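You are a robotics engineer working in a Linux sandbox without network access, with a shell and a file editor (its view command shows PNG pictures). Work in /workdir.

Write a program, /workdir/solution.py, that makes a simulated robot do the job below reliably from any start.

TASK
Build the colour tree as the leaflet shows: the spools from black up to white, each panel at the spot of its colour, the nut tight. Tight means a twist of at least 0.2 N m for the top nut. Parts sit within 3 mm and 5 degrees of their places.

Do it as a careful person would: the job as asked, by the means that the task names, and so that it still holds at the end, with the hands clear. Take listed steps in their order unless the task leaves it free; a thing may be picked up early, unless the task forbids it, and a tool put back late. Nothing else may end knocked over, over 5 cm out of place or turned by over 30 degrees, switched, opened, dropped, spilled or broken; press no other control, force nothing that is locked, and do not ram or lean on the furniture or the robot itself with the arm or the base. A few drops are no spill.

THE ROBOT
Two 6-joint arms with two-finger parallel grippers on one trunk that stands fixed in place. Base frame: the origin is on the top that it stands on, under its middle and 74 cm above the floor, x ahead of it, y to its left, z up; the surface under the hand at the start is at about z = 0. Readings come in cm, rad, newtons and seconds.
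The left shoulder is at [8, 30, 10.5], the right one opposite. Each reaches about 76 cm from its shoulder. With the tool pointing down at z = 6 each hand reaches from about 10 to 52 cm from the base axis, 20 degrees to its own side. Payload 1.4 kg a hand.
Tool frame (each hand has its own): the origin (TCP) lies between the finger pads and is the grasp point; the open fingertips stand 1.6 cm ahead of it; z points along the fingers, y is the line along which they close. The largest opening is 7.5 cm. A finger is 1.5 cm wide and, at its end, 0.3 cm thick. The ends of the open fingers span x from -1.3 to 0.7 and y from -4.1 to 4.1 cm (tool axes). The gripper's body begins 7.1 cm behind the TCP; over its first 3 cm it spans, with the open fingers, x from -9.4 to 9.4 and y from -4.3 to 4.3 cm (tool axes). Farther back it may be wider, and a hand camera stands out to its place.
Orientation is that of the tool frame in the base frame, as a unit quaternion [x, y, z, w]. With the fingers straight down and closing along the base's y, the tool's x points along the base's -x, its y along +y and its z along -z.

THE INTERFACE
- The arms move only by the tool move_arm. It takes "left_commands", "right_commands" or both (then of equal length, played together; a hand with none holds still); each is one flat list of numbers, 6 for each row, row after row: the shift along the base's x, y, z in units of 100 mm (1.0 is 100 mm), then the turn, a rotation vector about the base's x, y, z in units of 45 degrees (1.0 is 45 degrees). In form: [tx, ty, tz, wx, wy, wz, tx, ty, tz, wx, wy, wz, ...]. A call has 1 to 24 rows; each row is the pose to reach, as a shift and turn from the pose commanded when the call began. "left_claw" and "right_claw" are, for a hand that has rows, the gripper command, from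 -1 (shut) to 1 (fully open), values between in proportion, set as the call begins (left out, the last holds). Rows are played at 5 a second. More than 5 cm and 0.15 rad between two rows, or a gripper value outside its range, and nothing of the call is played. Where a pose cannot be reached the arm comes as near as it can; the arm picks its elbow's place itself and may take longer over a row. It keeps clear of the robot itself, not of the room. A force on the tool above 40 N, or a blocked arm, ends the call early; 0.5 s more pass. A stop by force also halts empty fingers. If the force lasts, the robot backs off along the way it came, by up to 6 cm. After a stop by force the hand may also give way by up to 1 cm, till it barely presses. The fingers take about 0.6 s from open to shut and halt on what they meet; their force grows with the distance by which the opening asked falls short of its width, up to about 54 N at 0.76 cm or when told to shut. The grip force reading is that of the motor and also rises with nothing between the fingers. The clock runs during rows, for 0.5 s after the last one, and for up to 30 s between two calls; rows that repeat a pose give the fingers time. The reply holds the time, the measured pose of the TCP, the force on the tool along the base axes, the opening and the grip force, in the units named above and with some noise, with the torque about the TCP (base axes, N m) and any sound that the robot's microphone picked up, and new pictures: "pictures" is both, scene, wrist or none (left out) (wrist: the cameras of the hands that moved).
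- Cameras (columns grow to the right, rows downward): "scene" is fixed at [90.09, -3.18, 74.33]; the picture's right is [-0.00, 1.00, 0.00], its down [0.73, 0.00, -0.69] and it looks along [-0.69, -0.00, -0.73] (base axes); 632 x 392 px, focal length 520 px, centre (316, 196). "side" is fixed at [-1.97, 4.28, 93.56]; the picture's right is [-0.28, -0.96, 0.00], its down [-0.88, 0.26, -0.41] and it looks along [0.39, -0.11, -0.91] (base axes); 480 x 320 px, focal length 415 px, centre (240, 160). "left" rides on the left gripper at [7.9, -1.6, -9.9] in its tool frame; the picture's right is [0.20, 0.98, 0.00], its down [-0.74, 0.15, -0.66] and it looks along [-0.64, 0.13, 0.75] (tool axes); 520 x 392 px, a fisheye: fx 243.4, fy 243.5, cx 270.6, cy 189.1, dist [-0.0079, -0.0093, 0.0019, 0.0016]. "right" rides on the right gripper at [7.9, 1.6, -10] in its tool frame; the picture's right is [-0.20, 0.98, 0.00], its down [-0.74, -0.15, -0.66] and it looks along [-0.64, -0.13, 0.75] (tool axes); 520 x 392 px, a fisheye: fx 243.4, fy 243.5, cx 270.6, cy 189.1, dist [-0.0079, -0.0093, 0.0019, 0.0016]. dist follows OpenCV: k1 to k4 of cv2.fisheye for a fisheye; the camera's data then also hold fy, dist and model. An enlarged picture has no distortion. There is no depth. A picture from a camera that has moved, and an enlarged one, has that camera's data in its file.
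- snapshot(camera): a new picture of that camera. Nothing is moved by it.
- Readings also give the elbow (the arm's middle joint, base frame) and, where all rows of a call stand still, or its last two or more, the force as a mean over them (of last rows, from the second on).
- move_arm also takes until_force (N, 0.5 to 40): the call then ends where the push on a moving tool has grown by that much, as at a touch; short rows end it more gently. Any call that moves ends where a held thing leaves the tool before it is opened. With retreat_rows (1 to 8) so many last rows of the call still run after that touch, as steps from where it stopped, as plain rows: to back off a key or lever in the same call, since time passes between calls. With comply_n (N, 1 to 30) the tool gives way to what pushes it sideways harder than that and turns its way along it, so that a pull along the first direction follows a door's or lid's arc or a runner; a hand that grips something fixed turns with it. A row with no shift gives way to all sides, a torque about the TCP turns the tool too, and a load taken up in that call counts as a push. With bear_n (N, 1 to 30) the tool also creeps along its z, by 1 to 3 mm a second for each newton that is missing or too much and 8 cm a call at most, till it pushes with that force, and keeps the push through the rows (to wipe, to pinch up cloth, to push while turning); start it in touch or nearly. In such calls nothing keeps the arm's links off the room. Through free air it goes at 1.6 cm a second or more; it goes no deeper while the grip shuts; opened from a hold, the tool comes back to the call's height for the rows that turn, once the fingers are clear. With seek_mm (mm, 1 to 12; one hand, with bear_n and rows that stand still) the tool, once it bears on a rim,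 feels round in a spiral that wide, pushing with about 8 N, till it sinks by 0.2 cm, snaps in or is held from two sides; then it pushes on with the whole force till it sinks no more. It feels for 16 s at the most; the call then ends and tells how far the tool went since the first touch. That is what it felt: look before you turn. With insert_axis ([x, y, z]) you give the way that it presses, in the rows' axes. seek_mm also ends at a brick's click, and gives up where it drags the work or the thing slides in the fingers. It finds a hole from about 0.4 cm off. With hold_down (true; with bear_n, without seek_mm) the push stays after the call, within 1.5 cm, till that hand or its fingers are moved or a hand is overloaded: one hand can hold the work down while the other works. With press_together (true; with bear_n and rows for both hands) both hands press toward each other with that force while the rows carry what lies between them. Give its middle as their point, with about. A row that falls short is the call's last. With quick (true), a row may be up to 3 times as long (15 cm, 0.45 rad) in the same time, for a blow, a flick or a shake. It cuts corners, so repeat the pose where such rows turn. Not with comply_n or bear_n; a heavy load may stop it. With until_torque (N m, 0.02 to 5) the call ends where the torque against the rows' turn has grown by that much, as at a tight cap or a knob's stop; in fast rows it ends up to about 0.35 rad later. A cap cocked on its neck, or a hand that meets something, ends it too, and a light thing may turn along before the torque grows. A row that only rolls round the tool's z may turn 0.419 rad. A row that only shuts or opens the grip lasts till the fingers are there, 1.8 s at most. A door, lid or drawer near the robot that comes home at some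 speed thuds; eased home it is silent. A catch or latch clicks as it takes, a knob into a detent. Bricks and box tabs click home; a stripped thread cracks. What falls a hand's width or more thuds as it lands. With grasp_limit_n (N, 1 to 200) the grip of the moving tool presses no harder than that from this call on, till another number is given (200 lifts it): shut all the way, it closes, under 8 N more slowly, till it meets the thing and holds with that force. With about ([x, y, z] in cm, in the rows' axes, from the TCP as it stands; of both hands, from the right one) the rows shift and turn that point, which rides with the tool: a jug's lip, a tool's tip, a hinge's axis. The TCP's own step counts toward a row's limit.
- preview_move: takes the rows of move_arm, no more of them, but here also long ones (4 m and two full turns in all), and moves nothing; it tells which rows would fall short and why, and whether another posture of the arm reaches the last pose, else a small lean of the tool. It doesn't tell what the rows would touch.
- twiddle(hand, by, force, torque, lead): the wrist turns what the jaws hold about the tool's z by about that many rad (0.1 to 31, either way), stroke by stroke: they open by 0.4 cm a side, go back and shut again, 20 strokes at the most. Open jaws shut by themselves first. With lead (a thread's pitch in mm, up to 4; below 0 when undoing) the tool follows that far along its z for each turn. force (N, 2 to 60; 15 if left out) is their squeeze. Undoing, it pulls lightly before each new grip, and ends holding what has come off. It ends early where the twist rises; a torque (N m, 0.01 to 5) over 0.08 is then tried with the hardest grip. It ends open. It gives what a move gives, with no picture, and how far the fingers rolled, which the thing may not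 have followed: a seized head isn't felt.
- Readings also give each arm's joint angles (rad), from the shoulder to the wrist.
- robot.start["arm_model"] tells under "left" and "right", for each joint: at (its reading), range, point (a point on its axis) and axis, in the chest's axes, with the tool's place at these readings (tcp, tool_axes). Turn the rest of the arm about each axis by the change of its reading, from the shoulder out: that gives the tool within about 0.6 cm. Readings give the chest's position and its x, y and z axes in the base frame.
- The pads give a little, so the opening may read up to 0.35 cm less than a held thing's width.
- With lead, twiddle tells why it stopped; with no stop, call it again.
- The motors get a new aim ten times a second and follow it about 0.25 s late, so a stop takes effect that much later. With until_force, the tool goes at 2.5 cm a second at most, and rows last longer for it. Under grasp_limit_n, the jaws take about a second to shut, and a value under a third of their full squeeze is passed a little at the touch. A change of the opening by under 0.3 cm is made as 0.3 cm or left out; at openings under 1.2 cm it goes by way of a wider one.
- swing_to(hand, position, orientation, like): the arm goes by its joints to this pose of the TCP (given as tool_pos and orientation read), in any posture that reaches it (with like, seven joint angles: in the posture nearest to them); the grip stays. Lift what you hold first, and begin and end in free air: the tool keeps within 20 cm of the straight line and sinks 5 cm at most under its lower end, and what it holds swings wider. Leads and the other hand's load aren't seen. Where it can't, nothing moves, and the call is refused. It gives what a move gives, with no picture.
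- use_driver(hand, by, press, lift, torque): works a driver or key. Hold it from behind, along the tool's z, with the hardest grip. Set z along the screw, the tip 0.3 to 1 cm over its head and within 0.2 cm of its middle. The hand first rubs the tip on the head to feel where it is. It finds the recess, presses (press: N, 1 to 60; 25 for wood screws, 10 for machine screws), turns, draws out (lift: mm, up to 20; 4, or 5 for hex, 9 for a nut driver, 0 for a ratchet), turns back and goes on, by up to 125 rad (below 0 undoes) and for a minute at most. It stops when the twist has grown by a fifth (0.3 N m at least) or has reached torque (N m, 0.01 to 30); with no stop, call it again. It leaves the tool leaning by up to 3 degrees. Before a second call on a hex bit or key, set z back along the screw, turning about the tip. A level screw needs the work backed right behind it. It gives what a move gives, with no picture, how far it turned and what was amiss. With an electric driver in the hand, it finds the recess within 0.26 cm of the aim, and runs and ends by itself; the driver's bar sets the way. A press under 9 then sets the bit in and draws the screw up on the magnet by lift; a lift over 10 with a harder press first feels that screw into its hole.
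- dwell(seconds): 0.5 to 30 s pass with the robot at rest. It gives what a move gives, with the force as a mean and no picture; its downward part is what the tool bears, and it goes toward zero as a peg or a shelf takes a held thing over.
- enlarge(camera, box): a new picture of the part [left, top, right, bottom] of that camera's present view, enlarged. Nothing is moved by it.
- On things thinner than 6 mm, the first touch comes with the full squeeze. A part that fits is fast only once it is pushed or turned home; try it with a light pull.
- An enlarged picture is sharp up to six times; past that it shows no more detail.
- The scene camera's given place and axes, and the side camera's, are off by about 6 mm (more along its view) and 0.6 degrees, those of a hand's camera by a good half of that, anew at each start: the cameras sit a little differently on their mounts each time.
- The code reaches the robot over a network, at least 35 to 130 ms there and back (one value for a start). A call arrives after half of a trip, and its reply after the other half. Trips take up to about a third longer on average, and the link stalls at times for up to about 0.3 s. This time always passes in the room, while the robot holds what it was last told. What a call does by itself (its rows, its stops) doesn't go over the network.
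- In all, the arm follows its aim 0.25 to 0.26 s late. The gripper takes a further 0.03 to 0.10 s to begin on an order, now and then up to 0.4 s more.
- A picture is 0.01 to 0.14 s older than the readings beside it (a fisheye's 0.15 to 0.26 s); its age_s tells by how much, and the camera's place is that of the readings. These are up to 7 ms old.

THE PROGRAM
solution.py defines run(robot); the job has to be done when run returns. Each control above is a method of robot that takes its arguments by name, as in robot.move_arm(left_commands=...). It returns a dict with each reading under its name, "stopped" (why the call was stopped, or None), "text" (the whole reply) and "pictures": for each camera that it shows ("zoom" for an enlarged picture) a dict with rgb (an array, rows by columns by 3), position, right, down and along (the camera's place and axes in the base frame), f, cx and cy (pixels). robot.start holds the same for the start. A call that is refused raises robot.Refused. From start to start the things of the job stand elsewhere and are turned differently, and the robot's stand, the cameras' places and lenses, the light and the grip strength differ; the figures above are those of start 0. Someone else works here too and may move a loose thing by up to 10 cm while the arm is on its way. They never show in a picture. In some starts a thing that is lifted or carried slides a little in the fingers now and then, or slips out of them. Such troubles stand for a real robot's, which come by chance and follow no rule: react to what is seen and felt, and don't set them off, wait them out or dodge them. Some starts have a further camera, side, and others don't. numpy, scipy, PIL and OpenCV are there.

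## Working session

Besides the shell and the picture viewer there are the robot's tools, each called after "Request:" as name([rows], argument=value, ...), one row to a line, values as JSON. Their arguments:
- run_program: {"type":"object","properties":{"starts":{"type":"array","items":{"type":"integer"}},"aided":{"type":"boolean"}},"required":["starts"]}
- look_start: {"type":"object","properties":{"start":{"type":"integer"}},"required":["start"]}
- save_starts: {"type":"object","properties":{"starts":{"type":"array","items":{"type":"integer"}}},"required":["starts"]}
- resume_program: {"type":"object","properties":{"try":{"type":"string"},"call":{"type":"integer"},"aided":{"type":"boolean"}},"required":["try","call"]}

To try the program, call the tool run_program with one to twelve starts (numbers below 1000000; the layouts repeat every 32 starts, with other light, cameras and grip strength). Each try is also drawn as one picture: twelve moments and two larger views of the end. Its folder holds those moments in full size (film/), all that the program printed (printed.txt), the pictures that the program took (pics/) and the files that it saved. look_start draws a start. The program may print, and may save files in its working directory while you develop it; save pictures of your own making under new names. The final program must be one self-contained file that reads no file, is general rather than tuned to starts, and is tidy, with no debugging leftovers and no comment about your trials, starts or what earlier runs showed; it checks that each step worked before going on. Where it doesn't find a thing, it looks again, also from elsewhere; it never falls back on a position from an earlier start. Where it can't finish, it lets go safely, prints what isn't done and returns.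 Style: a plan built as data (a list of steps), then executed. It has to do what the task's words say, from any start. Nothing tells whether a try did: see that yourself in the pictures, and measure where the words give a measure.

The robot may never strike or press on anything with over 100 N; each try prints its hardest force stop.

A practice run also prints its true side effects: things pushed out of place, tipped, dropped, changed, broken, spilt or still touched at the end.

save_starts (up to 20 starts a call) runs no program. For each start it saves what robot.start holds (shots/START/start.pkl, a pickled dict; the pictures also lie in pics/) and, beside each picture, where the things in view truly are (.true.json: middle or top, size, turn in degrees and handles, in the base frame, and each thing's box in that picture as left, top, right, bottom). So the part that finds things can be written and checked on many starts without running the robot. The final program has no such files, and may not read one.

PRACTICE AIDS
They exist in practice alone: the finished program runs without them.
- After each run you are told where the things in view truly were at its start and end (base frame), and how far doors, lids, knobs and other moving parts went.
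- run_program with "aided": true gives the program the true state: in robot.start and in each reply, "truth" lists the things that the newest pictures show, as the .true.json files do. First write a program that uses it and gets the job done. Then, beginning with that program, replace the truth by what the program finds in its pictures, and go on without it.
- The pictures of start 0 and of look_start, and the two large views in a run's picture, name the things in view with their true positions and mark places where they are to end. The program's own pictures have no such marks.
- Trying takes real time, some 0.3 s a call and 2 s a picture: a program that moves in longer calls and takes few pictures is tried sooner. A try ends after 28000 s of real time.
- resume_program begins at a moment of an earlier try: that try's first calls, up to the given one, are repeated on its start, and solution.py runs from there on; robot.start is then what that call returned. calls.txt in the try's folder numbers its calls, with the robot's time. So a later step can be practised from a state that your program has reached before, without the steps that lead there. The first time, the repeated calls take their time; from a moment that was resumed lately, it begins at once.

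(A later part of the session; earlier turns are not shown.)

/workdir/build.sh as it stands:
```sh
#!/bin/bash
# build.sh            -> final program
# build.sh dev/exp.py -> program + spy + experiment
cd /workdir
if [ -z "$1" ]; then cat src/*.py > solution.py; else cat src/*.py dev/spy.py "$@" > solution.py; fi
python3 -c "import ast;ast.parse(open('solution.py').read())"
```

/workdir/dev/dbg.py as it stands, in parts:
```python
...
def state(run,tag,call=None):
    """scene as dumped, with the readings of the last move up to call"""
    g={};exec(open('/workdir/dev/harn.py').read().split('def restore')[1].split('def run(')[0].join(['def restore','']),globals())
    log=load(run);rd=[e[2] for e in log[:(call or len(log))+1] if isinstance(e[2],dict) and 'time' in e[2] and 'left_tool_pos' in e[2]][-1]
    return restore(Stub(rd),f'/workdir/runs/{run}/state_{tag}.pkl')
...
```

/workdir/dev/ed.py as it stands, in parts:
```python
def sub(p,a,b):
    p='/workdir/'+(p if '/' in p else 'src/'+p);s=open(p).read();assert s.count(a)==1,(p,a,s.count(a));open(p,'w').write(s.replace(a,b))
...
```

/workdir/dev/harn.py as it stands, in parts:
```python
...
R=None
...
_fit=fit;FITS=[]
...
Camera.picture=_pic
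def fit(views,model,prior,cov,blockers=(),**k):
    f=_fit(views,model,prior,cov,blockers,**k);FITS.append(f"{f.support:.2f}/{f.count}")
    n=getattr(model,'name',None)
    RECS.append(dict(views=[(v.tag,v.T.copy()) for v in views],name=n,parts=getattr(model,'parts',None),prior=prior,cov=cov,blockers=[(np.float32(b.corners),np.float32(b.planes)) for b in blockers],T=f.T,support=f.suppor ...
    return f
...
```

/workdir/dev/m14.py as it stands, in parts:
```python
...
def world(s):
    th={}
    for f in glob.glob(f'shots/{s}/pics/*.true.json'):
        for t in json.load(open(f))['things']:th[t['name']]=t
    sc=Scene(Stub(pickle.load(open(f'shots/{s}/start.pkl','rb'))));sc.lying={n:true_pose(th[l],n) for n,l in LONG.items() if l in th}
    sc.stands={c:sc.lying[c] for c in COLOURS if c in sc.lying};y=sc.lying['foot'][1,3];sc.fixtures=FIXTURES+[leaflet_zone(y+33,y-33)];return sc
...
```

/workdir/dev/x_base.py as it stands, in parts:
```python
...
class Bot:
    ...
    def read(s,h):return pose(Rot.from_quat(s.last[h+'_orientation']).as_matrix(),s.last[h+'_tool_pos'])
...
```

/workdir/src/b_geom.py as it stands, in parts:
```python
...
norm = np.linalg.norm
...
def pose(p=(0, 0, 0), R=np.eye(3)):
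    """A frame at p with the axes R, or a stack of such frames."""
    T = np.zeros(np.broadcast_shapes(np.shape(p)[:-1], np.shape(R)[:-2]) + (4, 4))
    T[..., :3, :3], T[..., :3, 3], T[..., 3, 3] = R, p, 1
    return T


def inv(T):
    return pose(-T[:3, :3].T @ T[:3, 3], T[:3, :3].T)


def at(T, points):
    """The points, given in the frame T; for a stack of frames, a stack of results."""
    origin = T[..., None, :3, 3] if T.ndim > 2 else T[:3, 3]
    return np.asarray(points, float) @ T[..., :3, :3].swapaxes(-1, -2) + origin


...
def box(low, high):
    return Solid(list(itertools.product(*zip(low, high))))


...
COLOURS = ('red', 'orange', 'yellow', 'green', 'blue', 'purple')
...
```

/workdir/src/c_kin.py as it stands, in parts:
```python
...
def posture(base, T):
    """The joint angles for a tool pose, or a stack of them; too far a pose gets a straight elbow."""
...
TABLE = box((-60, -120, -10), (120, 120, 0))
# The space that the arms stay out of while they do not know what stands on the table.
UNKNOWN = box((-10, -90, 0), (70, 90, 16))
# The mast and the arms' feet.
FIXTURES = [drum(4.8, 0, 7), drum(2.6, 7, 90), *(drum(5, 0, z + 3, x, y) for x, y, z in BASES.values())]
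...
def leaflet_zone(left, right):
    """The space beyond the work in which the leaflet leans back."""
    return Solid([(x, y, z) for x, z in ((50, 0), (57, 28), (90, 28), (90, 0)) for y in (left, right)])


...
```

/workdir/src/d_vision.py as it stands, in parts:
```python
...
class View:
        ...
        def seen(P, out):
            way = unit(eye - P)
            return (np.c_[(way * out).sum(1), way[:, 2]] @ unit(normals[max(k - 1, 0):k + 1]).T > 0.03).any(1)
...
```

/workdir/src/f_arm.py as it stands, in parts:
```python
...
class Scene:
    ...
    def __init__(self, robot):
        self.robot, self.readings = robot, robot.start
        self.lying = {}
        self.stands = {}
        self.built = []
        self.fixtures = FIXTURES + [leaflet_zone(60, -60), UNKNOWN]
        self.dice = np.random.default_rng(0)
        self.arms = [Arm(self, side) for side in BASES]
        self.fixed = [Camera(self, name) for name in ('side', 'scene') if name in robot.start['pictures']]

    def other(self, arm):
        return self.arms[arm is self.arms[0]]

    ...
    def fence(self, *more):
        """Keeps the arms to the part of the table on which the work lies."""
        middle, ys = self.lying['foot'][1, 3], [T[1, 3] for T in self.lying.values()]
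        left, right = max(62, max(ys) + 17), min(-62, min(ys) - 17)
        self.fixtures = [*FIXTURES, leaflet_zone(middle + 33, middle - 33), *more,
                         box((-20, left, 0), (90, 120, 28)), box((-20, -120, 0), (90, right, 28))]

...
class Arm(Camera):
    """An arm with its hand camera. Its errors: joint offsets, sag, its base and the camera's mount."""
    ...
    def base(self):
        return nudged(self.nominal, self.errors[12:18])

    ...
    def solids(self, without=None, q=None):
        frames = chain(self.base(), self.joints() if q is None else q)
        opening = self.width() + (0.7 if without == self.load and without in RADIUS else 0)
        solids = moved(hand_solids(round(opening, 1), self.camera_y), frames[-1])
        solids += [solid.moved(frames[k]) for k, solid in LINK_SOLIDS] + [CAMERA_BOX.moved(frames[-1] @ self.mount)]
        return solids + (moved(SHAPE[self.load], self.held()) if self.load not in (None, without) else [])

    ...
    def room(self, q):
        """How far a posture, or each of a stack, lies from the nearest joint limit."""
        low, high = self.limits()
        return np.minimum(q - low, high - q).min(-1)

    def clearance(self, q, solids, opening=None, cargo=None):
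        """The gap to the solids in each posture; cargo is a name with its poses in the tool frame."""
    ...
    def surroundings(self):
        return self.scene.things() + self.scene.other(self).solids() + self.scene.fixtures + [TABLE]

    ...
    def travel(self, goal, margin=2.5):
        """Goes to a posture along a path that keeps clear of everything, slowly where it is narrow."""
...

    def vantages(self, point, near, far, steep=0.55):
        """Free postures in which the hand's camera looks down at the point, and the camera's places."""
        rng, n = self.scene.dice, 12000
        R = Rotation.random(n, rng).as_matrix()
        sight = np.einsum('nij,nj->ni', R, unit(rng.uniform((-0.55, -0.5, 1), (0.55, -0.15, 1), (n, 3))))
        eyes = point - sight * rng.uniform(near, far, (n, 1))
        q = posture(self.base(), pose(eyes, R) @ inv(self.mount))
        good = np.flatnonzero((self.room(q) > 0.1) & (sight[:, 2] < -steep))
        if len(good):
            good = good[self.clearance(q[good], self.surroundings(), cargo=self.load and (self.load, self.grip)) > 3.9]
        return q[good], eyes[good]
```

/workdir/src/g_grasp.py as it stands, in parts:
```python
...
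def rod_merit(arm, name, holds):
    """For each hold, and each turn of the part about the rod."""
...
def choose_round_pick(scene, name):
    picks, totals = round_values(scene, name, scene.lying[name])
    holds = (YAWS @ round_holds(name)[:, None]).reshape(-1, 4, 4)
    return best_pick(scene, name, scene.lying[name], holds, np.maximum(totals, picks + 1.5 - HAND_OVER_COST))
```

```bash
cd /workdir && cat src/h_skills.py
```

```text
# ---------------------------------------------------------------- looking at a thing

def grip_doubt(arm):
    """A held part lies flat between the pads, but it may have slid or turned along them."""
    tool = arm.tool()
    return doubt(arm.held(), [0.4, 0.15, 0.4], np.radians([1, 4, 1]), tool[:3, 3], tool[:3, :3])


def locate(camera, name, T, own):
    """The pose of a thing that is believed to be at T, give or take `own`."""
    views = camera.pictures(corners(name, T))
    found = fit(views, model_of(name), T, camera.doubt(T) + own, camera.scene.blockers(name))
    if not found.good:
        raise Trouble(f'the {name} part is not where it was')
    return found.T


def check_width(arm):
    if not arm.load or abs(arm.width() - thickness(arm.load) + 0.1) > 0.25:
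        raise Trouble('it is not between the fingers')


def check_grip(arm):
    """Makes sure that the part is still in the hand, and measures how it lies there."""
    check_width(arm)
    with contextlib.suppress(Trouble):
        arm.grip = inv(arm.tool()) @ locate(arm, arm.load, arm.held(), grip_doubt(arm))
    return arm.held()


def post_observer(arm, T, points):
    """Brings a hand's camera to where it sees the points, and the panel at T from the side."""
    q, eyes = arm.vantages(points.mean(0), 20, 55, 0.35)
    solids = arm.scene.things() + arm.scene.other(arm).solids()
    way = at(inv(T), eyes)
    worth = np.abs(unit(way)[:, 1]).clip(0, 0.6) - 0.01 * norm(way, axis=1)
    seen = np.array([1 - hidden(points, eye, solids).mean() for eye in eyes])
    if seen.any():
        arm.travel(q[np.argmax(seen + worth)], margin=3.5)


def measure(name, T, cov, focus, cameras):
    """Where a part near T is against the foot, by each of the cameras that sees the focus points."""
    scene, witnesses = cameras[0].scene, 0
    foot = scene.lying['foot']
    for camera in cameras:
        if camera is not cameras[0] and hidden(focus, camera.aimed().eye, scene.blockers(name)).mean() > 0.7:
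            continue
        views = camera.pictures(np.r_[corners(name, T), corners('foot', foot)], corners(name, T), focus)
        anchor = views and camera.register(views)
        if anchor:
            blur = carried(anchor.cov, foot, T) + doubt(T, 0.02, 0.1 * DEG)
            T, cov, found = refine(views, model_of(name), T, cov, blur, scene.blockers(name))
            witnesses += found.good
            if scene.holder(name):
                scene.holder(name).grip = inv(scene.holder(name).tool()) @ T
    if not witnesses:
        raise Trouble('no camera sees it together with the foot')
    return T


def watch(arm, focus, helpers):
    """Measures where the held part is."""
    check_width(arm)
    return measure(arm.load, arm.held(), grip_doubt(arm) + arm.doubt(arm.held()), focus, [arm, *helpers])


# ---------------------------------------------------------------- taking a part

def thickness(name):
    return THICK if name in COLOURS else 2 * RADIUS[name]


def close_on(arm, name, T, hold):
    arm.settle(T @ (approach(name, hold) @ pose(Z) if name in COLOURS else backed(hold, 3)), within=0.3)
    arm.settle(T @ hold, within=0.2, angle=1.3 * DEG)
    if abs(arm.jaws(0, grasp_limit_n=200 if name in COLOURS else 25) - thickness(name) + 0.1) > 0.25:
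        raise Trouble('the fingers did not get hold of it')
    arm.load, arm.grip = name, inv(arm.tool()) @ T


def upright(T):
    """A leaning panel's pose once it has been set straight in its slot."""
    return pose(at(T, 0.8 * Z) - 0.8 * Z, rz(heading(T[:3, 0])))


def slot_is_empty(arm, T):
    """Whether the slot of a stand lies open at T, as far as any camera can tell."""
    scene, model, told = arm.scene, model_of('empty slot'), []
    for camera in (arm, *scene.fixed):
        if len(Samples(camera.aimed(), model, T, scene.blockers()).uv) > 10:
            views = camera.pictures(at(T, 1.6 * Z + 2.5 * BEVELS))
            own = doubt(T, [0.3, 0.3, 0.05], np.radians([0.1, 0.1, 2]))
            told.append(fit(views, model, T, camera.doubt(T) + own, scene.blockers()).support > 0.5)
            if told[-1]:
                break
    return any(told) or not told


def draw_out(arm, T):
    """Pulls a panel out of its stand, which is light and comes along if the tab is canted."""
    for cant in (0, 2, -2):
        tool = T @ pose(R=rx(cant * DEG)) @ inv(arm.grip)
        if cant:
            arm.settle(tool, within=0.3)
        arm.glide(shifted(tool, 3.5 * Z), 0.4)
        if slot_is_empty(arm, T):
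            return
        arm.glide(tool, 0.5)
    let_go(arm, T, PANEL_OPENING)
    raise Trouble('it sticks in its stand')


def take(arm, name, hold):
    scene = arm.scene
    scene.other(arm).park()
    arm.jaws(opening_for(name))
    arm.go(upright(scene.lying[name]) @ approach(name, hold))
    scene.lying[name] = locate(arm, name, scene.lying[name], resting_doubt(name, scene.lying[name], 0.6))
    T = upright(scene.lying[name])
    close_on(arm, name, T, hold)
    del scene.lying[name]
    if name in COLOURS:
        draw_out(arm, T)
    else:
        arm.glide(shifted(arm.tool(), 3.5 * Z), 0.6)
    check_grip(arm)


def hand_over(giver):
    name, taker = giver.load, giver.scene.other(giver)
    check_grip(giver)
    hold, place = choose_meeting(giver, taker)
    giver.go(place @ inv(giver.grip))
    taker.jaws(PANEL_OPENING)
    taker.go(check_grip(giver) @ approach(name, hold))
    T = locate(taker, name, giver.held(), giver.doubt(giver.held()) + grip_doubt(giver))
    close_on(taker, name, T, hold)
    giver.jaws(PANEL_OPENING)
    giver.load = None
    giver.glide(giver.tool() @ giver.grip @ approach(name, inv(giver.grip)))
    giver.park()
    return taker


# ---------------------------------------------------------------- putting a part in its place

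STROKE, HOVER = 1.3, 0.35


def steer(arm, T, within, *sights):
    """Lowers the held part to T in the same short stroke again and again, and mends the aim
    by what is seen: the joints' friction and play then act alike each time."""
    arm.glide(shifted(T, STROKE * Z) @ inv(arm.grip), keep=0)
    aim = shifted(arm.aim, -0.75 * STROKE * Z)
    for count in range(8):
        arm.slide(aim, STROKE * np.array([0.6, 0.9, 0.9, 0.7, 0.5, 0.3, 0.15, 0.05, 0, 0]))
        miss = gap(T, watch(arm, *sights))
        askew = norm(miss[:3]) > (1.3 + 0.3 * count) * DEG
        if norm(miss[3:5]) < within * (1 + count / 6) and abs(miss[5]) < 0.2 and not askew:
            return
        aim = shifted(swung(aim, miss[:3] * askew, (aim @ arm.grip)[:3, 3]), miss[3:] * (0.8 if count > 1 else 1))
    raise Trouble('it does not come to rest over its place')


def enter(arm, T, push, depth, within, *sights):
    """Sets the held part just over the mouth T of its place, and pushes until it is in by `depth`."""
    for _ in range(5):
        steer(arm, shifted(T, HOVER * Z), within, *sights)
        arm.slide(arm.aim, np.linspace(0, -HOVER - push, 7)[1:])
        if watch(arm, *sights)[2, 3] < T[2, 3] - depth:
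            return
        arm.slide(arm.aim, [0.5, 1.0, 1.5])
    raise Trouble('it does not go in')


def let_go(arm, T, opening):
    arm.jaws(opening)
    arm.scene.lying[arm.load], arm.load = T, None
    arm.withdraw()


def confirm(arm, name, place, focus, helpers):
    """Measures a part that has been let go, and counts it as built if it sits in its place."""
    scene = arm.scene
    play = doubt(place, [0.05, 0.05, 0.3], np.radians([2, 1, 0.6] if name in COLOURS else 0.3), axes=place[:3, :3])
    T = scene.lying[name] = measure(name, place, play, focus, [arm, *helpers])
    if norm(gap(T, place)[3:]) > 0.25 or norm(gap(T, place)[:3]) > 4.5 * DEG:
        raise Trouble('it does not sit in its place')
    scene.built.append(name)


def rod_axis(arm, name, hold):
    """The foot's frame, turned about the rod so that the hold suits the arm best."""
    return arm.scene.lying['foot'] @ YAWS[rod_merit(arm, name, hold).argmax()]


def set_on_tip(arm, axis, *entry):
    sights = at(axis, (ROD_TOP + 0.5) * Z + 1.2 * BEVELS), arm.scene.fixed
    arm.go(shifted(axis, (ROD_TOP + 1.8) * Z) @ inv(arm.grip))
    watch(arm, *sights)
    enter(arm, shifted(axis, ROD_TOP * Z), *entry, *sights)


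def put_on_rod(arm):
    scene, name = arm.scene, arm.load
    axis = rod_axis(arm, name, inv(arm.grip))
    set_on_tip(arm, axis, 0.7, 0.35, 0.13)
    heights = np.arange(ROD_TOP - 0.8, SEAT[name] + 0.15, -0.2)
    tools = np.array([shifted(axis, z * Z) @ inv(arm.grip) for z in heights])
    q = posture(arm.base(), tools)
    good = (arm.room(q) > 0) & (arm.clearance(q, scene.things() + [TABLE], opening_for(name)) > 0.3)
    last = np.argmin(np.r_[good, False]) - 1
    for k in range(last % 10, last + 1, 10):
        arm.glide(tools[k])
    seat = shifted(axis, SEAT[name] * Z)
    let_go(arm, seat, opening_for(name))
    confirm(arm, name, seat, corners(name, seat), scene.fixed)


def put_in_slot(arm):
    scene, name = arm.scene, arm.load
    slot = slot_pose(scene.lying['foot'], name)
    mouth = shifted(slot, (FOOT_H - SLOT_FLOOR) * Z)
    focus = at(mouth, list(itertools.product((-1.9, 0, 1.9), (-0.4, 0.4), (0.1, 1.5))))
    arm.go(slot_entry(slot) @ inv(arm.grip))
    post_observer(scene.other(arm), slot, focus)
    sights = focus, [scene.other(arm)] + scene.fixed
    watch(arm, *sights)
    enter(arm, mouth, 0.55, 0.27, 0.05, *sights)
    arm.slide(arm.aim, np.linspace(0, slot[2, 3] - arm.held()[2, 3] - 0.15, 6)[1:])
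    let_go(arm, slot, PANEL_RELEASE)
    confirm(arm, name, slot, *sights)


def set_down(arm, places):
    """Lowers the held part to the table at the best of these resting poses, and lets it go."""
    name, hold = arm.load, inv(arm.grip)
    merits = pick_merit(arm, name, places, hold)
    if not np.isfinite(merits).any():
        raise Trouble('there is no free place for it')
    T = places[merits.argmax()]
    arm.go(shifted(T, 3 * Z) @ hold)
    arm.settle(shifted(T, 0.1 * Z) @ hold, within=0.2)
    let_go(arm, T, opening_for(name))


# ---------------------------------------------------------------- the nut

PITCH, NUT_GRIP, TWIST = 0.125, 35, 0.3


def swing(arm, axis, z, hold, end, **options):
    """Takes the hand round the rod to one end of a stroke, in step with a nut at the height z."""
    now = heading((inv(axis) @ arm.tool() @ inv(hold))[:3, 0])
    angles = np.linspace(now, end, int(abs(end - now) / 0.11) + 2)[1:]
    arm.play(posture(arm.base(), np.array([axis @ pose(z * Z, rz(a)) @ hold for a in angles])), **options)


def start_on_thread(arm):
    """Sets the held nut on the rod's tip and gives it its first stroke."""
    axis = rod_axis(arm, 'nut', inv(arm.grip))
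    set_on_tip(arm, axis @ pose(R=rz(SWING)), 0.45, 0.1, 0.07)
    z = arm.held()[2, 3]
    arm.scene.lying['nut'], arm.load = shifted(axis, z * Z), None
    arm.scene.built.append('nut')
    swing(arm, axis, z - 0.15, inv(arm.grip), -SWING)
    arm.jaws(opening_for('nut'))
    arm.withdraw()


def nut_height(arm):
    scene, T = arm.scene, arm.scene.lying['nut']
    play = doubt(T, [0.03, 0.03, 0.25], 0.3 * DEG)
    scene.lying['nut'] = measure('nut', T, play, corners('nut', T), [arm, *scene.fixed])
    return scene.lying['nut'][2, 3] - scene.lying['foot'][2, 3]


def screw_down(arm, hold):
    """Turns the nut stroke by stroke, until it is down and the twist has stopped two strokes running."""
    axis, opening = rod_axis(arm, 'nut', hold), opening_for('nut')
    first = axis @ pose(R=rz(SWING)) @ hold
    arm.jaws(opening)
    arm.go(shifted(backed(first, 3), (ROD_TOP + 1) * Z))
    z, stops = nut_height(arm), 0
    arm.settle(shifted(first, z * Z), within=0.2)
    for stroke in range(45):
        if abs(arm.jaws(0, grasp_limit_n=NUT_GRIP) - thickness('nut') + 0.15) > 0.3:
            raise Trouble('the fingers did not get hold of it')
        try:
            swing(arm, axis, z - 0.1, hold, -SWING, until_torque=TWIST)
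            stops, z = 0, z - PITCH * SWING / np.pi
        except Stopped:
            stops += 1
        arm.jaws(opening)
        if stops or stroke % 4 == 3:
            z = nut_height(arm)
        if stops > 1:
            if z > SEAT['nut'] + 0.1:
                raise Trouble('it jams before it is down')
            return arm.withdraw()
        swing(arm, axis, z, hold, SWING)
    raise Trouble('it does not get tight')
```

```bash
cd /workdir && cat src/i_survey.py src/j_plan.py dev/e14.py dev/spy.py dev/ed.py
```

```text
# ---------------------------------------------------------------- surveying the table

def record(camera, view):
    return Survey(view, [solid for arm in camera.scene.arms for solid in arm.solids()])


def scan(arm):
    """Takes the hand's camera along an arc above the table, and pauses for each view."""
    for a in (-1, -0.35, 0.35, 1):
        q = posture(arm.base(), arm.base() @ pose(R=rz(a)) @ pose((24, 0, 13), ry(np.pi - 28 * DEG)))
        if arm.room(q) > 0 and arm.clearance(q[None], arm.surroundings())[0] > 2:
            arm.travel(q)
            yield arm
    arm.park()


def tour(arm, point, stops):
    """Takes the hand's camera to very different postures from which it sees the point, and pauses in each."""
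    q, _ = arm.vantages(point, 24, 52)
    seen = [arm.joints()]
    for stop in range(min(stops, len(q))):
        novelty = norm(q[:, None] - np.array(seen), axis=-1).min(1)
        seen.append(q[novelty.argmax() if stop else novelty.argmin()])
        arm.travel(seen[-1], margin=3.9)
        yield arm
    arm.park()


def find_foot(scene):
    """Looks for the foot with one camera after another: first where it was, if that is known."""
    known = [scene.lying['foot']] if 'foot' in scene.lying else []
    for camera in itertools.chain(scene.fixed, *map(scan, scene.arms)):
        for guess in known + [T for _, T in sweep([record(camera, camera.picture())], foot_template(), 60, 2)]:
            views = camera.pictures(corners('foot', guess))
            if views:
                own = doubt(guess, [1.5, 1.5, 0], [0, 0, 4 * DEG])
                T, _, found = refine(views, scene.tree(), guess, own, camera.doubt(guess), scene.blockers('foot'))
                if found.support > 0.5 and found.count > 120:
                    if not known or norm(gap(T, known[0]) * [8, 8, 8, 1, 1, 1]) > 0.4:
                        scene.set_foot(T)
                    return
    raise Trouble('the foot is not to be seen')


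def photograph(scene):
    """Pictures of the whole table. On the way each camera learns its errors from the foot."""
    foot, surveys = scene.lying['foot'], []
    for camera in itertools.chain(scene.fixed, *(tour(arm, at(foot, 4 * Z), 4) for arm in scene.arms)):
        views = camera.pictures(corners('foot', foot))
        if views and camera.register(views) and camera in scene.arms:
            surveys.append(record(camera, views[0]))
    for camera in scene.fixed:
        tiles = [box((x, y, 0), (x + 28, y + 32, 4)).corners for x in (1, 27) for y in foot[1, 3] + np.arange(-58, 30, 28)]
        surveys += [record(camera, view) for view in [camera.picture(), *camera.pictures(*tiles)]]
    for arm in itertools.chain(*map(scan, scene.arms)):
        surveys += [record(arm, arm.picture()), record(arm, arm.picture((140, 0, 400, 200)))]
    return surveys


def find_parts(scene, surveys, names):
    for name in names:
        scene.lying.pop(name, None)
    for colour in (name for name in names if name in COLOURS):
        T = find_panel(surveys, colour, scene.things())
        if T is not None:
            scene.lying[colour] = T
    for colour in (name for name in names if name in COLOURS and name in scene.lying):
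        scene.lying[colour] = scene.stands[colour] = examine(surveys, colour, scene.lying[colour], scene.things(colour))[1]
    scene.lying.update(find_rounds(surveys, [name for name in names if name in RADIUS], scene.things()))


def survey(scene):
    """Finds the foot and all parts that are still to be built in, looking again from elsewhere for any missing."""
    for arm in scene.arms:
        arm.park()
    find_foot(scene)
    for arm in scene.arms:
        arm.park()
    scene.fence(UNKNOWN)
    names = [name for name in (*COLOURS, *RADIUS) if name not in scene.built and not scene.holder(name)]
    surveys = photograph(scene)
    find_parts(scene, surveys, names)
    for x in (18, 38):
        if set(names) <= set(scene.lying):
            break
        for y in scene.lying['foot'][1, 3] + np.array([-36, -12, 12, 36]):
            for arm in tour(scene.arms[int(y < 0)], np.array([x, y, 2]), 2):
                surveys += [record(arm, view) for view in arm.pictures(np.array([x, y, 2]) + 13 * BEVELS)]
        find_parts(scene, surveys, names)
    scene.fence()


# ---------------------------------------------------------------- the steps

def raise_hands(scene):
    for arm in scene.arms:
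        arm.rise()


def free_places(scene, name):
    """Upright poses on the open table, where either hand has room to come by."""
    points = np.array(list(itertools.product(range(16, 42, 3), range(-24, 25, 4), [0])), float)
    points = points[clearance(points[:, None] + Z, RADIUS[name], scene.things() + scene.fixtures, 6) > 4.5]
    return pose(points)


def fetch_round(scene, name):
    """Gets a turned part into a hand that can put it on the rod; from afar, by way of the table's middle."""
    for _ in range(3):
        arm = scene.holder(name)
        if arm is None:
            arm, hold = choose_round_pick(scene, name)
            take(arm, name, hold)
        if rod_merit(arm, name, inv(arm.grip)).max() > 0:
            return arm
        places = free_places(scene, name)
        values = np.array([round_values(scene, name, T)[1].max() for T in places])
        set_down(arm, (places[values > values.max() - 0.15][:, None] @ YAWS).reshape(-1, 4, 4))
    raise Trouble('no hand gets it to the rod')


def thread_on(scene, name):
    put_on_rod(fetch_round(scene, name))


def plug_in(scene, colour):
    arm = scene.holder(colour)
    if arm is None:
        arm, hold = choose_panel_pick(scene, colour)
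        take(arm, colour, hold)
    for _ in range(5):
        if slot_merit(arm, colour, inv(arm.grip)) > 0:
            check_grip(arm)
            return put_in_slot(arm)
        arm = hand_over(arm)
    raise Trouble('no hand gets it to its slot')


def start_nut(scene, name):
    start_on_thread(fetch_round(scene, name))


def tighten_nut(scene):
    holds = round_holds('nut')
    merits = np.array([rod_merit(arm, 'nut', holds).max(-1) for arm in scene.arms])
    side, k = np.unravel_index(merits.argmax(), merits.shape)
    scene.arms[1 - side].park()
    screw_down(scene.arms[side], holds[k])


def clear_hands(scene):
    for arm in scene.arms:
        arm.park()


Step = collections.namedtuple('Step', 'title action part', defaults=[None])
PLAN = [Step('raise the hands', raise_hands),
        Step('find the parts', survey),
        *(Step(f'put the {name} spool on the rod', thread_on, name) for name in SPOOLS),
        *(Step(f'put the {colour} panel in its slot', plug_in, colour)
          for colour in ('yellow', 'orange', 'red', 'purple', 'blue', 'green')),
        Step('put the disc on the rod', thread_on, 'disc'),
        Step('start the nut on its thread', start_nut, 'nut'),
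        Step('tighten the nut', tighten_nut),
        Step('clear the hands', clear_hands)]
ATTEMPTS = 5


# ---------------------------------------------------------------- carrying out the plan

def regain_footing(scene, part):
    """After trouble: backs the hands off, and looks at the table anew unless the part is still in a hand."""
    for arm in scene.arms:
        try:
            check_width(arm)
        except Trouble:
            arm.load = None
    for arm in scene.arms:
        if not arm.load:
            arm.jaws(min(FULL_OPENING, arm.width() + 1.5))
        arm.withdraw()
    if not (part and scene.holder(part)):
        survey(scene)


def carry_out(scene, step):
    for attempt in range(ATTEMPTS):
        try:
            if attempt:
                regain_footing(scene, step.part)
            if step.part is None:
                step.action(scene)
            elif step.part in scene.lying or scene.holder(step.part):
                step.action(scene, step.part)
            else:
                raise Trouble('it is not to be found')
            return True
        except (Trouble, scene.robot.Refused) as trouble:
            print(f'Trouble with "{step.title}": {trouble}')
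    return False


def give_up(scene, steps):
    print('Not done:', '; '.join(step.title for step in steps))


def run(robot):
    scene = Scene(robot)
    for index, step in enumerate(PLAN):
        if not carry_out(scene, step):
            return give_up(scene, PLAN[index:])
    print('The colour tree is built.')
PLAN=PLAN[:2]
def main(r):
    t=_time.process_time();_run(r);print(REG,round(_time.process_time()-t))


# ---- dev only: logs every call for replay
import pickle as _pk, traceback as _tb, time as _time
class Spy:
    def __init__(s,robot):
        s._r=robot;s.start=robot.start;s.Refused=robot.Refused;s.log=[('start',{},robot.start)];s.truth={}
        s._see(robot.start)
    def _see(s,r):
        for t in r.get('truth',[]) or []:s.truth[t['name']]=t
    def __getattr__(s,name):
        f=getattr(s._r,name)
        def g(**k):
            try:r=f(**k)
            except s.Refused as e:
                s.log.append((name,k,'REFUSED '+str(e)));raise
            s._see(r)
            slim={a:b for a,b in r.items() if a!='text' or name!='move_arm' or r.get('stopped') or 'sound' in b or 'seek_mm' in k}
            if r.get('pictures'):slim['pictures']={c:dict(p,rgb=cv2.imencode('.png',np.ascontiguousarray(p['rgb']),[cv2.IMWRITE_PNG_COMPRESSION,1])[1]) for c,p in r['pictures'].items()}
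            s.log.append((name,dict(k),slim));return r
        return g
    def save(s):_pk.dump(s.log,open('log.pkl','wb'))
LONG={'foot':'colour tree foot','disc':'top disc','nut':'top nut',**{c:c+' colour panel' for c in COLOURS},**{c:c+' spool' for c in SPOOLS}}
def true_pose(t,name):
    R=rz(t['yaw']*DEG);c=np.array(t['centre'],float)
    if name in COLOURS:return pose(c-R@[2,0,6.75],R)
    return pose([c[0],c[1],t['foot_top_z'][0]],R)
np.set_printoptions(precision=2,suppress=True,linewidth=170)
def sub(p,a,b):
    p='/workdir/'+(p if '/' in p else 'src/'+p);s=open(p).read();assert s.count(a)==1,(p,a,s.count(a));open(p,'w').write(s.replace(a,b))
def app(p,b):
    open('/workdir/src/'+p,'a').write(b)
```

```bash
cd /workdir && python3 - <<'E'
exec(open('dev/ed.py').read())
sub('dev/harn.py',"def fit(views,model,prior,cov,blockers=(),**k):\n    f=_fit(views,model,prior,cov,blockers,**k)","def fit(views,model,prior,cov,blockers=(),*a,**k):\n    f=_fit(views,model,prior,cov,blockers,*a,**k)")
E
./build.sh dev/harn.py dev/e14.py; df -h /workdir | tail -1; du -sh runs
```

```text
/dev/vda        252G  3.8G   78G   5% /
2.1G	runs
```

Request:
run_program(starts=[33], aided=true)

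```text
start 33: the program ran to its end; ended at 72 s after 58 calls; force stops 0; side effects: none; picture: runs/029_start33/film.png
truly, at the start (base frame, cm): colour tree foot middle [38.1, 9.5, 8.2], turned -97.0 degrees; black spool middle [18.6, -7.7, 1.2], turned 62.0 degrees; dark grey spool middle [27.2, 24.8, 1.2], turned 29.0 degrees; middle grey spool middle [24.3, -0.8, 1.2], turned 31.0 degrees; light grey spool middle [22.6, 6.6, 1.2], turned 121.0 degrees; white spool middle [38.0, 26.3, 1.2], turned -59.0 degrees; red colour panel middle [44.3, -11.8, 7.4], turned 12.0 degrees; orange colour panel middle [45.2, 40.0, 7.4], turned 6.0 degrees; yellow colour panel middle [45.6, -17.8, 7.4], turned 12.0 degrees; green colour panel middle [43.0, -5.7, 7.4], turned 12.0 degrees; blue colour panel middle [45.9, 33.8, 7.4], turned 6.0 degrees; purple colour panel middle [44.5, 46.1, 7.4], turned 6.0 degrees; top disc middle [21.3, 14.3, 0.4], turned 77.0 degrees; top nut middle [21.5, -17.4, 0.9], turned 34.0 degrees; slotted stand middle [43.2, -12.2, 1.1], turned 12.0 degrees; slotted stand middle [44.0, 39.6, 1.1], turned 6.0 degrees
truly, at the end (base frame, cm): colour tree foot middle [38.1, 9.5, 8.2], turned -97.0 degrees; black spool middle [18.6, -7.7, 1.2], turned 62.0 degrees; dark grey spool middle [27.2, 24.8, 1.2], turned 29.0 degrees; middle grey spool middle [24.3, -0.8, 1.2], turned 31.0 degrees; light grey spool middle [22.6, 6.6, 1.2], turned 121.0 degrees; white spool middle [38.0, 26.3, 1.2], turned -59.0 degrees; red colour panel middle [44.3, -11.8, 7.4], turned 12.0 degrees; orange colour panel middle [45.2, 40.0, 7.4], turned 6.0 degrees; yellow colour panel middle [45.6, -17.8, 7.4], turned 12.0 degrees; green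 colour panel middle [43.0, -5.7, 7.4], turned 12.0 degrees; blue colour panel middle [45.9, 33.8, 7.4], turned 6.0 degrees; purple colour panel middle [44.5, 46.1, 7.4], turned 6.0 degrees; top disc middle [21.3, 14.3, 0.4], turned 77.0 degrees; top nut middle [21.5, -17.4, 0.9], turned 34.0 degrees; flat brush middle [27.2, -75.6, 17.1], turned 97.0 degrees; slotted stand middle [44.0, 39.6, 1.1], turned 6.0 degrees
[0] > raise the hands
[2] > find the parts
[58] survey foot [-0.5 -0.1] 0.2 red 0.3/-0 ora 0.8/1 yel 0.3/-0 gre 0.3/-1 blu 0.9/-0 pur 1.1/1 bla 0.5 dar 0.5 mid 0.2 lig 0.6 whi 0.5 dis 0.6 nut 0.4 base [[0.0, 0.0], [0.0, 0.0]] t 72
The colour tree is built.
['si0.91/15', 'sc0.96/340'] 35
```

```bash
cd /workdir && cat dev/lib.py dev/dbg.py | head -150; sed -n 1,60p dev/m14.py
```

```text
import glob as _g
for _f in sorted(_g.glob('/workdir/src/*.py'))+['/workdir/dev/spy.py','/workdir/dev/dbg.py']:exec(compile(open(_f).read(),_f,'exec'))
import pickle,json,glob,time,sys
def draw(view,model,T,blockers=(),scale=1,im=None,col=None):
    if im is None:im=cv2.resize(np.uint8(np.clip(255*(view.rgb/255)**.8,0,255)),None,fx=scale,fy=scale,interpolation=cv2.INTER_CUBIC)
    s=Samples(view,model,T,blockers)
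    if len(s.uv):
        o,w=s.candidates(3);m=(w*np.exp(-.5*o**2)).max(1)
        for u,k in zip(s.uv,m):
            cv2.circle(im,tuple(np.int32(((u+.5)*scale-.5)*16)),16,col or ((0,255,0) if k>.5 else (255,255,0) if k>.2 else (255,0,255)),-1,cv2.LINE_AA,4)
    return im
def sheet(ims,path,cols=3):
    h=max(i.shape[0] for i in ims);w=max(i.shape[1] for i in ims);rows=(len(ims)+cols-1)//cols
    M=np.zeros((h*rows,w*cols,3),np.uint8)
    for k,i in enumerate(ims):M[k//cols*h:k//cols*h+i.shape[0],k%cols*w:k%cols*w+i.shape[1]]=i
    cv2.imwrite(path,M[...,::-1])
np.set_printoptions(precision=2,suppress=True,linewidth=170)

def load(run):
    log=pickle.load(open(f'/workdir/runs/{run}/log.pkl','rb'))
    return log
def pic(p):
    return p if p['rgb'].ndim==3 else dict(p,rgb=cv2.imdecode(p['rgb'],cv2.IMREAD_COLOR))
class Stub:
    def __init__(s,start):s.start=start
def truths(run):
    th={}
    for n,k,r in load(run):
        if isinstance(r,dict):
            for t in r.get('truth') or []:th.setdefault(t['name'],t)
    return {n:true_pose(th[l],n) for n,l in LONG.items() if l in th}
class Replay:
    class Refused(Exception):pass
    class Done(BaseException):pass
    def __init__(s,run,upto=None):
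        s.log=[e for e in load(run) if e[0]!='mark'];s.start=s.log[0][2];s.i=0;s.upto=upto or len(s.log)-1
    def __getattr__(s,name):
        def g(**k):
            if s.i>=s.upto:raise s.Done('end')
            s.i+=1;n,kk,r=s.log[s.i]
            if n!=name or kk.get('camera')!=k.get('camera'):raise s.Done(f'diverged at {s.i}: {n} vs {name}')
            if isinstance(r,str):raise s.Refused(r)
            return dict(r,text=r.get('text',''),pictures={c:pic(p) for c,p in (r.get('pictures') or {}).items()})
        return g
class Recs:
    def __init__(s,d):
        d=d if d[0]=='/' else '/workdir/runs/'+d
        s.log=pickle.load(open(d+'/log.pkl','rb'));s.r=pickle.load(open(d+'/fits.pkl','rb'))
    def views(s,rec):
        out=[]
        for tag,T in rec['views']:
            v=View(pic(list(s.log[tag][2]['pictures'].values())[0]));v.T=T.copy();out.append(v)
        return out
    def model(s,rec):return tree_model(rec.get('parts') or {}) if rec['name']=='foot' else model_of(rec['name'])
    def blockers(s,rec):return [Solid(np.float64(c),np.float64(p)) for c,p in rec['blockers']]
    def show(s,rec,k=-1,T=None,scale=1):
        return draw(s.views(rec)[k],s.model(rec),rec['T'] if T is None else T,s.blockers(rec),scale)
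def state(run,tag,call=None):
    """scene as dumped, with the readings of the last move up to call"""
    g={};exec(open('/workdir/dev/harn.py').read().split('def restore')[1].split('def run(')[0].join(['def restore','']),globals())
    log=load(run);rd=[e[2] for e in log[:(call or len(log))+1] if isinstance(e[2],dict) and 'time' in e[2] and 'left_tool_pos' in e[2]][-1]
    return restore(Stub(rd),f'/workdir/runs/{run}/state_{tag}.pkl')
def nearest(arm,q,opening=None,cargo=None):
    sc=arm.scene
    named=[(n,moved(SHAPE[n],T)) for n,T in sc.lying.items()]+[('stand',[s for T in sc.stands.values() for s in moved(STAND,T)]),('fix',FIXTURES),('leaf',sc.fixtures[len(FIXTURES):]),('table',[TABLE]),('other',sc.other(arm).solids())]
    return sorted((round(float(arm.clearance(q[None],s,opening,cargo)[0]),2),n) for n,s in named)[:3]
Stub.preview_move=lambda s,**k:dict(text='')
exec(open('dev/lib.py').read())
def world(s):
    th={}
    for f in glob.glob(f'shots/{s}/pics/*.true.json'):
        for t in json.load(open(f))['things']:th[t['name']]=t
    sc=Scene(Stub(pickle.load(open(f'shots/{s}/start.pkl','rb'))));sc.lying={n:true_pose(th[l],n) for n,l in LONG.items() if l in th}
    sc.stands={c:sc.lying[c] for c in COLOURS if c in sc.lying};y=sc.lying['foot'][1,3];sc.fixtures=FIXTURES+[leaflet_zone(y+33,y-33)];return sc
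def desc(h):return f"{np.degrees(np.arctan2(h[0,2],-h[2,2])):.0f}{'+' if h[1,1]>0 else '-'}"
if __name__=='__main__':
  print({c:len(panel_holds(c)[0]) for c in COLOURS})
  for s in map(int,sys.argv[1:]):
    sc=world(s);o=[];t=time.time();foot=sc.lying['foot']
    for n in SPOOLS+('yellow','orange','red','purple','blue','green','disc','nut'):
        if n not in sc.lying:o.append(n[:3]+'?');continue
        try:
            if n in RADIUS:
                arm,h,direct=choose_round_pick(sc,n,sc.lying[n])
                o.append(f"{arm.name[0]}{np.degrees(np.arccos(-h[2,2])):.0f}:{pick_merit(arm,n,sc.lying[n],h[None])[0]:.1f}"+(f"/{rod_merit(arm,n,h).max():.1f}" if direct else 'R'))
                sc.lying[n]=shifted(foot,SEAT[n]*Z)
            else:
                arm,h=choose_panel_pick(sc,n);d=f"{n[:3]} {arm.name[0]}{desc(h)}:{pick_merit(arm,n,sc.lying[n],h[None])[0]:.1f}";del sc.lying[n]
                for k in range(4):
                    m=slot_merit(arm,n,h[None])[0]
                    if m>0:break
                    arm.load,arm.grip=n,inv(h);h,P=choose_meeting(arm,sc.other(arm));arm.load=None;arm=sc.other(arm);d+=f">{arm.name[0]}{desc(h)}"
                o.append(d+f"/{m:.1f}");sc.lying[n]=slot_pose(foot,n)
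        except Trouble as e:o.append(f'{n} FAIL {e}')
    print(s,' '.join(o),round(time.time()-t))
```

View /workdir/runs/029_start33/film.png

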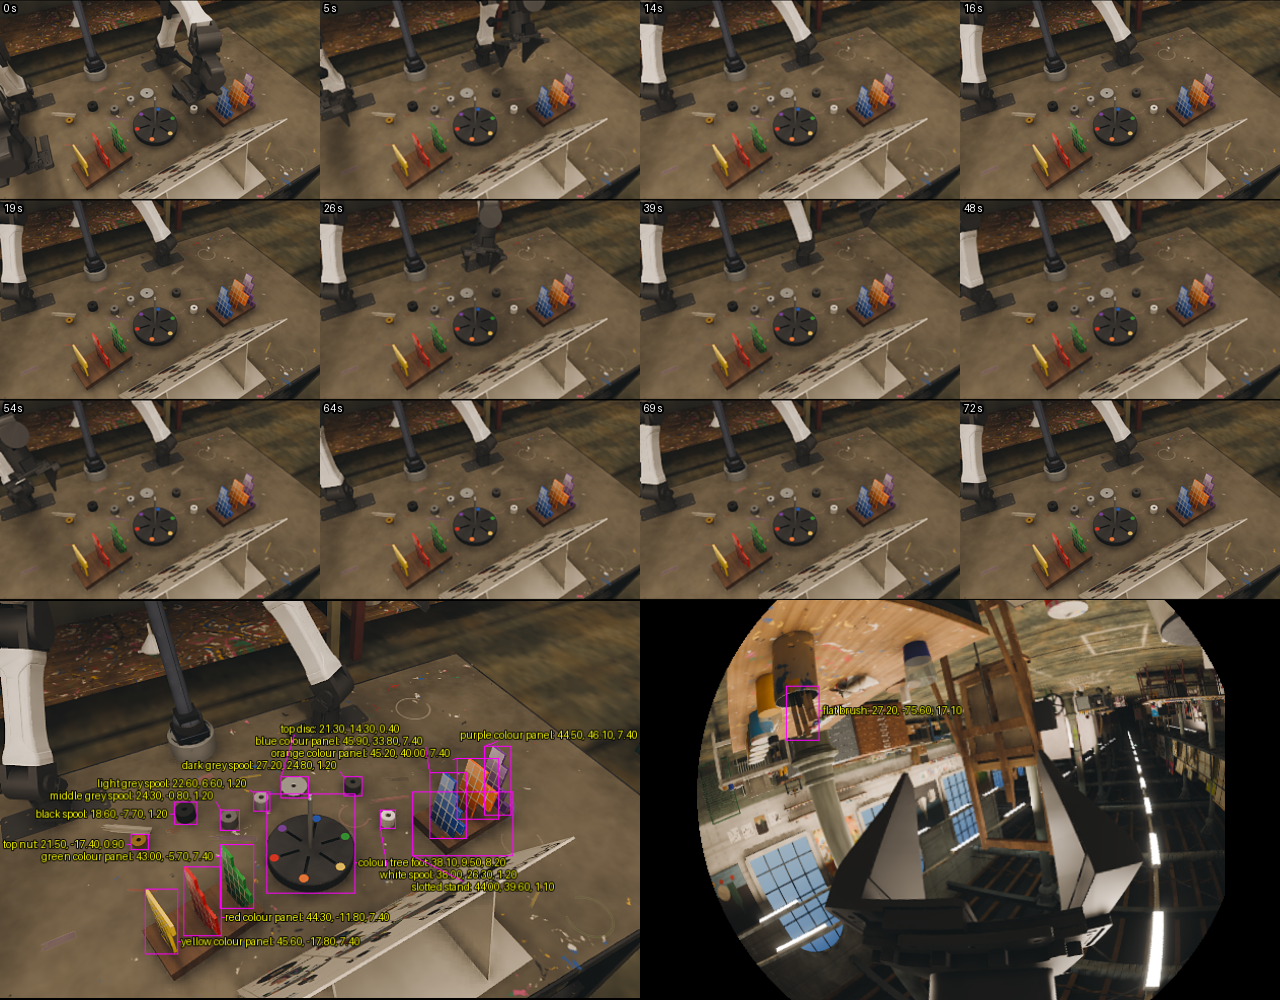

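```bash
cd /workdir && export OMP_NUM_THREADS=1 OPENBLAS_NUM_THREADS=1 && python3 - <<'E'
exec(open('dev/ed.py').read())
sub('dev/m14.py',"y=sc.lying['foot'][1,3];sc.fixtures=FIXTURES+[leaflet_zone(y+33,y-33)];return sc","sc.fence();return sc")
sub('dev/m14.py',"arm,h,direct=choose_round_pick(sc,n,sc.lying[n])","arm,h=choose_round_pick(sc,n);direct=rod_merit(arm,n,h).max()>0")
sub('f_arm.py',"def vantages(self, point, near, far, steep=0.55):","def vantages(self, point, near, far, steep, margin):")
sub('f_arm.py',"cargo=self.load and (self.load, self.grip)) > 3.9]","cargo=self.load and (self.load, self.grip)) > margin]")
sub('h_skills.py',"20, 55, 0.35)","20, 55, 0.35, 3.9)")
sub('i_survey.py',"arm.vantages(point, 24, 52)","arm.vantages(point, 24, 52, 0.55, 2.4)")
sub('i_survey.py',"arm.travel(seen[-1], margin=3.9)","arm.travel(seen[-1])")
E
cat > /tmp/t.py <<'E'
__name__='x'
exec(open('dev/m14.py').read())
for s in range(16):
    sc=world(s);F=sc.lying['foot'];P=np.array([sc.lying[c][:2,3] for c in COLOURS if c in sc.lying]);sc.lying={'foot':F};sc.stands={};sc.fence(UNKNOWN)
    o=[]
    for a in sc.arms:
        qp=np.array([0.5 * np.sign(a.nominal[1, 3]), -0.6, 1.5, 1.2, 0, 0])
        b=sc.other(a);b.solids=lambda *x,b=b:Arm.solids(b,None,np.array([0.5 * np.sign(b.nominal[1, 3]), -0.6, 1.5, 1.2, 0, 0]))
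        o.append([len(a.vantages(at(F,4*Z),24,52,.55,m)[0]) for m in (1.5,2.4,3.9)]+[round(a.clearance(qp[None],a.surroundings())[0],1),round(min(norm(P-a.nominal[:2,3],axis=1)))])
    print(s,F[:2,3],o)
E
python3 /tmp/t.py
```

```text
0 [40.  -3.3] [[65, 36, 0, np.float64(0.4), 36], [59, 32, 0, np.float64(0.4), 36]]
1 [38.1  9.5] [[38, 18, 0, np.float64(0.4), 38], [69, 29, 0, np.float64(0.4), 39]]
2 [37.4 19.3] [[17, 7, 0, np.float64(0.4), 34], [54, 20, 0, np.float64(0.4), 39]]
3 [32.   4.5] [[31, 21, 0, np.float64(0.4), 32], [59, 30, 0, np.float64(0.4), 34]]
4 [37.7  8.6] [[35, 19, 0, np.float64(0.4), 35], [71, 33, 0, np.float64(0.4), 31]]
5 [34.  17.2] [[15, 4, 0, np.float64(0.4), 35], [58, 24, 0, np.float64(0.4), 43]]
6 [20.6 -5.8] [[22, 15, 0, np.float64(0.4), 33], [11, 4, 0, np.float64(0.4), 36]]
7 [39.3 13.4] [[31, 17, 0, np.float64(0.4), 37], [59, 26, 0, np.float64(0.4), 42]]
8 [ 36.7 -28.3] [[41, 16, 0, np.float64(0.4), 44], [8, 7, 0, np.float64(0.4), 33]]
9 [34.   6.9] [[29, 15, 0, np.float64(0.4), 36], [68, 28, 0, np.float64(0.4), 38]]
10 [38.7 -7.1] [[63, 36, 0, np.float64(0.4), 30], [44, 34, 0, np.float64(0.4), 30]]
11 [31.4 11.7] [[18, 8, 0, np.float64(0.4), 33], [60, 25, 0, np.float64(0.4), 40]]
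12 [38.7 21.2] [[21, 8, 0, np.float64(0.4), 32], [44, 18, 0, np.float64(0.4), 42]]
13 [41.4 23.7] [[31, 16, 0, np.float64(0.4), 36], [39, 15, 0, np.float64(0.4), 42]]
14 [36.5  1.8] [[50, 25, 0, np.float64(0.4), 36], [58, 29, 0, np.float64(0.4), 32]]
15 [33.4 24.3] [[14, 1, 0, np.float64(0.4), 27], [36, 18, 0, np.float64(0.4), 46]]
```

```bash
cd /workdir && export OMP_NUM_THREADS=1 OPENBLAS_NUM_THREADS=1 && python3 - <<'E'
exec(open('dev/ed.py').read())
sub('c_kin.py',"""# The space that the arms stay out of while they do not know what stands on the table.
UNKNOWN = box((-10, -90, 0), (70, 90, 16))""","""# The space that the arms stay out of while they do not know what stands on the table: all but that at their feet.
UNKNOWN = [box((24, -90, 0), (70, 90, 16)), *(box((0, y, 0), (24, y1, 16)) for y, y1 in ((-90, -48), (-12, 12), (48, 90))),
           box((0, -90, 0), (24, 90, 5))]""")
sub('f_arm.py',"FIXTURES + [leaflet_zone(60, -60), UNKNOWN]","FIXTURES + UNKNOWN + [leaflet_zone(60, -60)]")
sub('i_survey.py',"scene.fence(UNKNOWN)","scene.fence(*UNKNOWN)")
sub('f_arm.py',"def vantages(self, point, near, far, steep, margin):","def vantages(self, point, near, far, steep):")
sub('h_skills.py',"20, 55, 0.35, 3.9)","20, 55, 0.35)")
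sub('i_survey.py',"arm.vantages(point, 24, 52, 0.55, 2.4)","arm.vantages(point, 24, 52, 0.55)")
sub('i_survey.py',"arm.travel(seen[-1])","arm.travel(seen[-1], margin=3.5)")
sub('f_arm.py',"""        rng, n = self.scene.dice, 12000
""","""        rng, n = self.scene.dice, 30000
""")
sub('f_arm.py',"""        eyes = point - sight * rng.uniform(near, far, (n, 1))
        q = posture(self.base(), pose(eyes, R) @ inv(self.mount))
        good = np.flatnonzero((self.room(q) > 0.1) & (sight[:, 2] < -steep))
""","""        down = sight[:, 2] < -steep
        eyes = point - sight[down] * rng.uniform(near, far, (down.sum(), 1))
        q = posture(self.base(), pose(eyes, R[down]) @ inv(self.mount))
        good = np.flatnonzero(self.room(q) > 0.1)
""")
sub('f_arm.py',"cargo=self.load and (self.load, self.grip)) > margin]","cargo=self.load and (self.load, self.grip)) > 3.5]")
E
sed -i 's/sc.fence(UNKNOWN)/sc.fence(*UNKNOWN)/; s/\[len(a.vantages(at(F,4\*Z),24,52,.55,m)\[0\]) for m in (1.5,2.4,3.9)\]/[len(a.vantages(at(F,4*Z),24,52,.55)[0])]/; s/round(a.clearance(qp\[None\],a.surroundings())\[0\],1)/round(float(a.clearance(qp[None],a.surroundings())[0]),1)/' /tmp/t.py; python3 /tmp/t.py; ./build.sh dev/harn.py dev/e14.py
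```

```text
0 [40.  -3.3] [[106, 2.9, 36], [100, 2.9, 36]]
1 [38.1  9.5] [[61, 2.9, 38], [96, 2.9, 39]]
2 [37.4 19.3] [[36, 2.9, 34], [77, 2.9, 39]]
3 [32.   4.5] [[53, 2.9, 32], [81, 2.9, 34]]
4 [37.7  8.6] [[61, 2.9, 35], [96, 2.9, 31]]
5 [34.  17.2] [[28, 2.9, 35], [89, 2.9, 43]]
6 [20.6 -5.8] [[41, 2.9, 33], [13, 2.9, 36]]
7 [39.3 13.4] [[59, 2.9, 37], [97, 2.9, 42]]
8 [ 36.7 -28.3] [[67, 2.9, 44], [38, 2.9, 33]]
9 [34.   6.9] [[52, 2.9, 36], [87, 2.9, 38]]
10 [38.7 -7.1] [[108, 2.9, 30], [90, 2.9, 30]]
11 [31.4 11.7] [[31, 2.9, 33], [87, 2.9, 40]]
12 [38.7 21.2] [[42, 2.9, 32], [81, 2.9, 42]]
13 [41.4 23.7] [[46, 2.9, 36], [73, 2.9, 42]]
14 [36.5  1.8] [[77, 2.9, 36], [90, 2.9, 32]]
15 [33.4 24.3] [[18, 2.9, 27], [76, 2.9, 46]]
```

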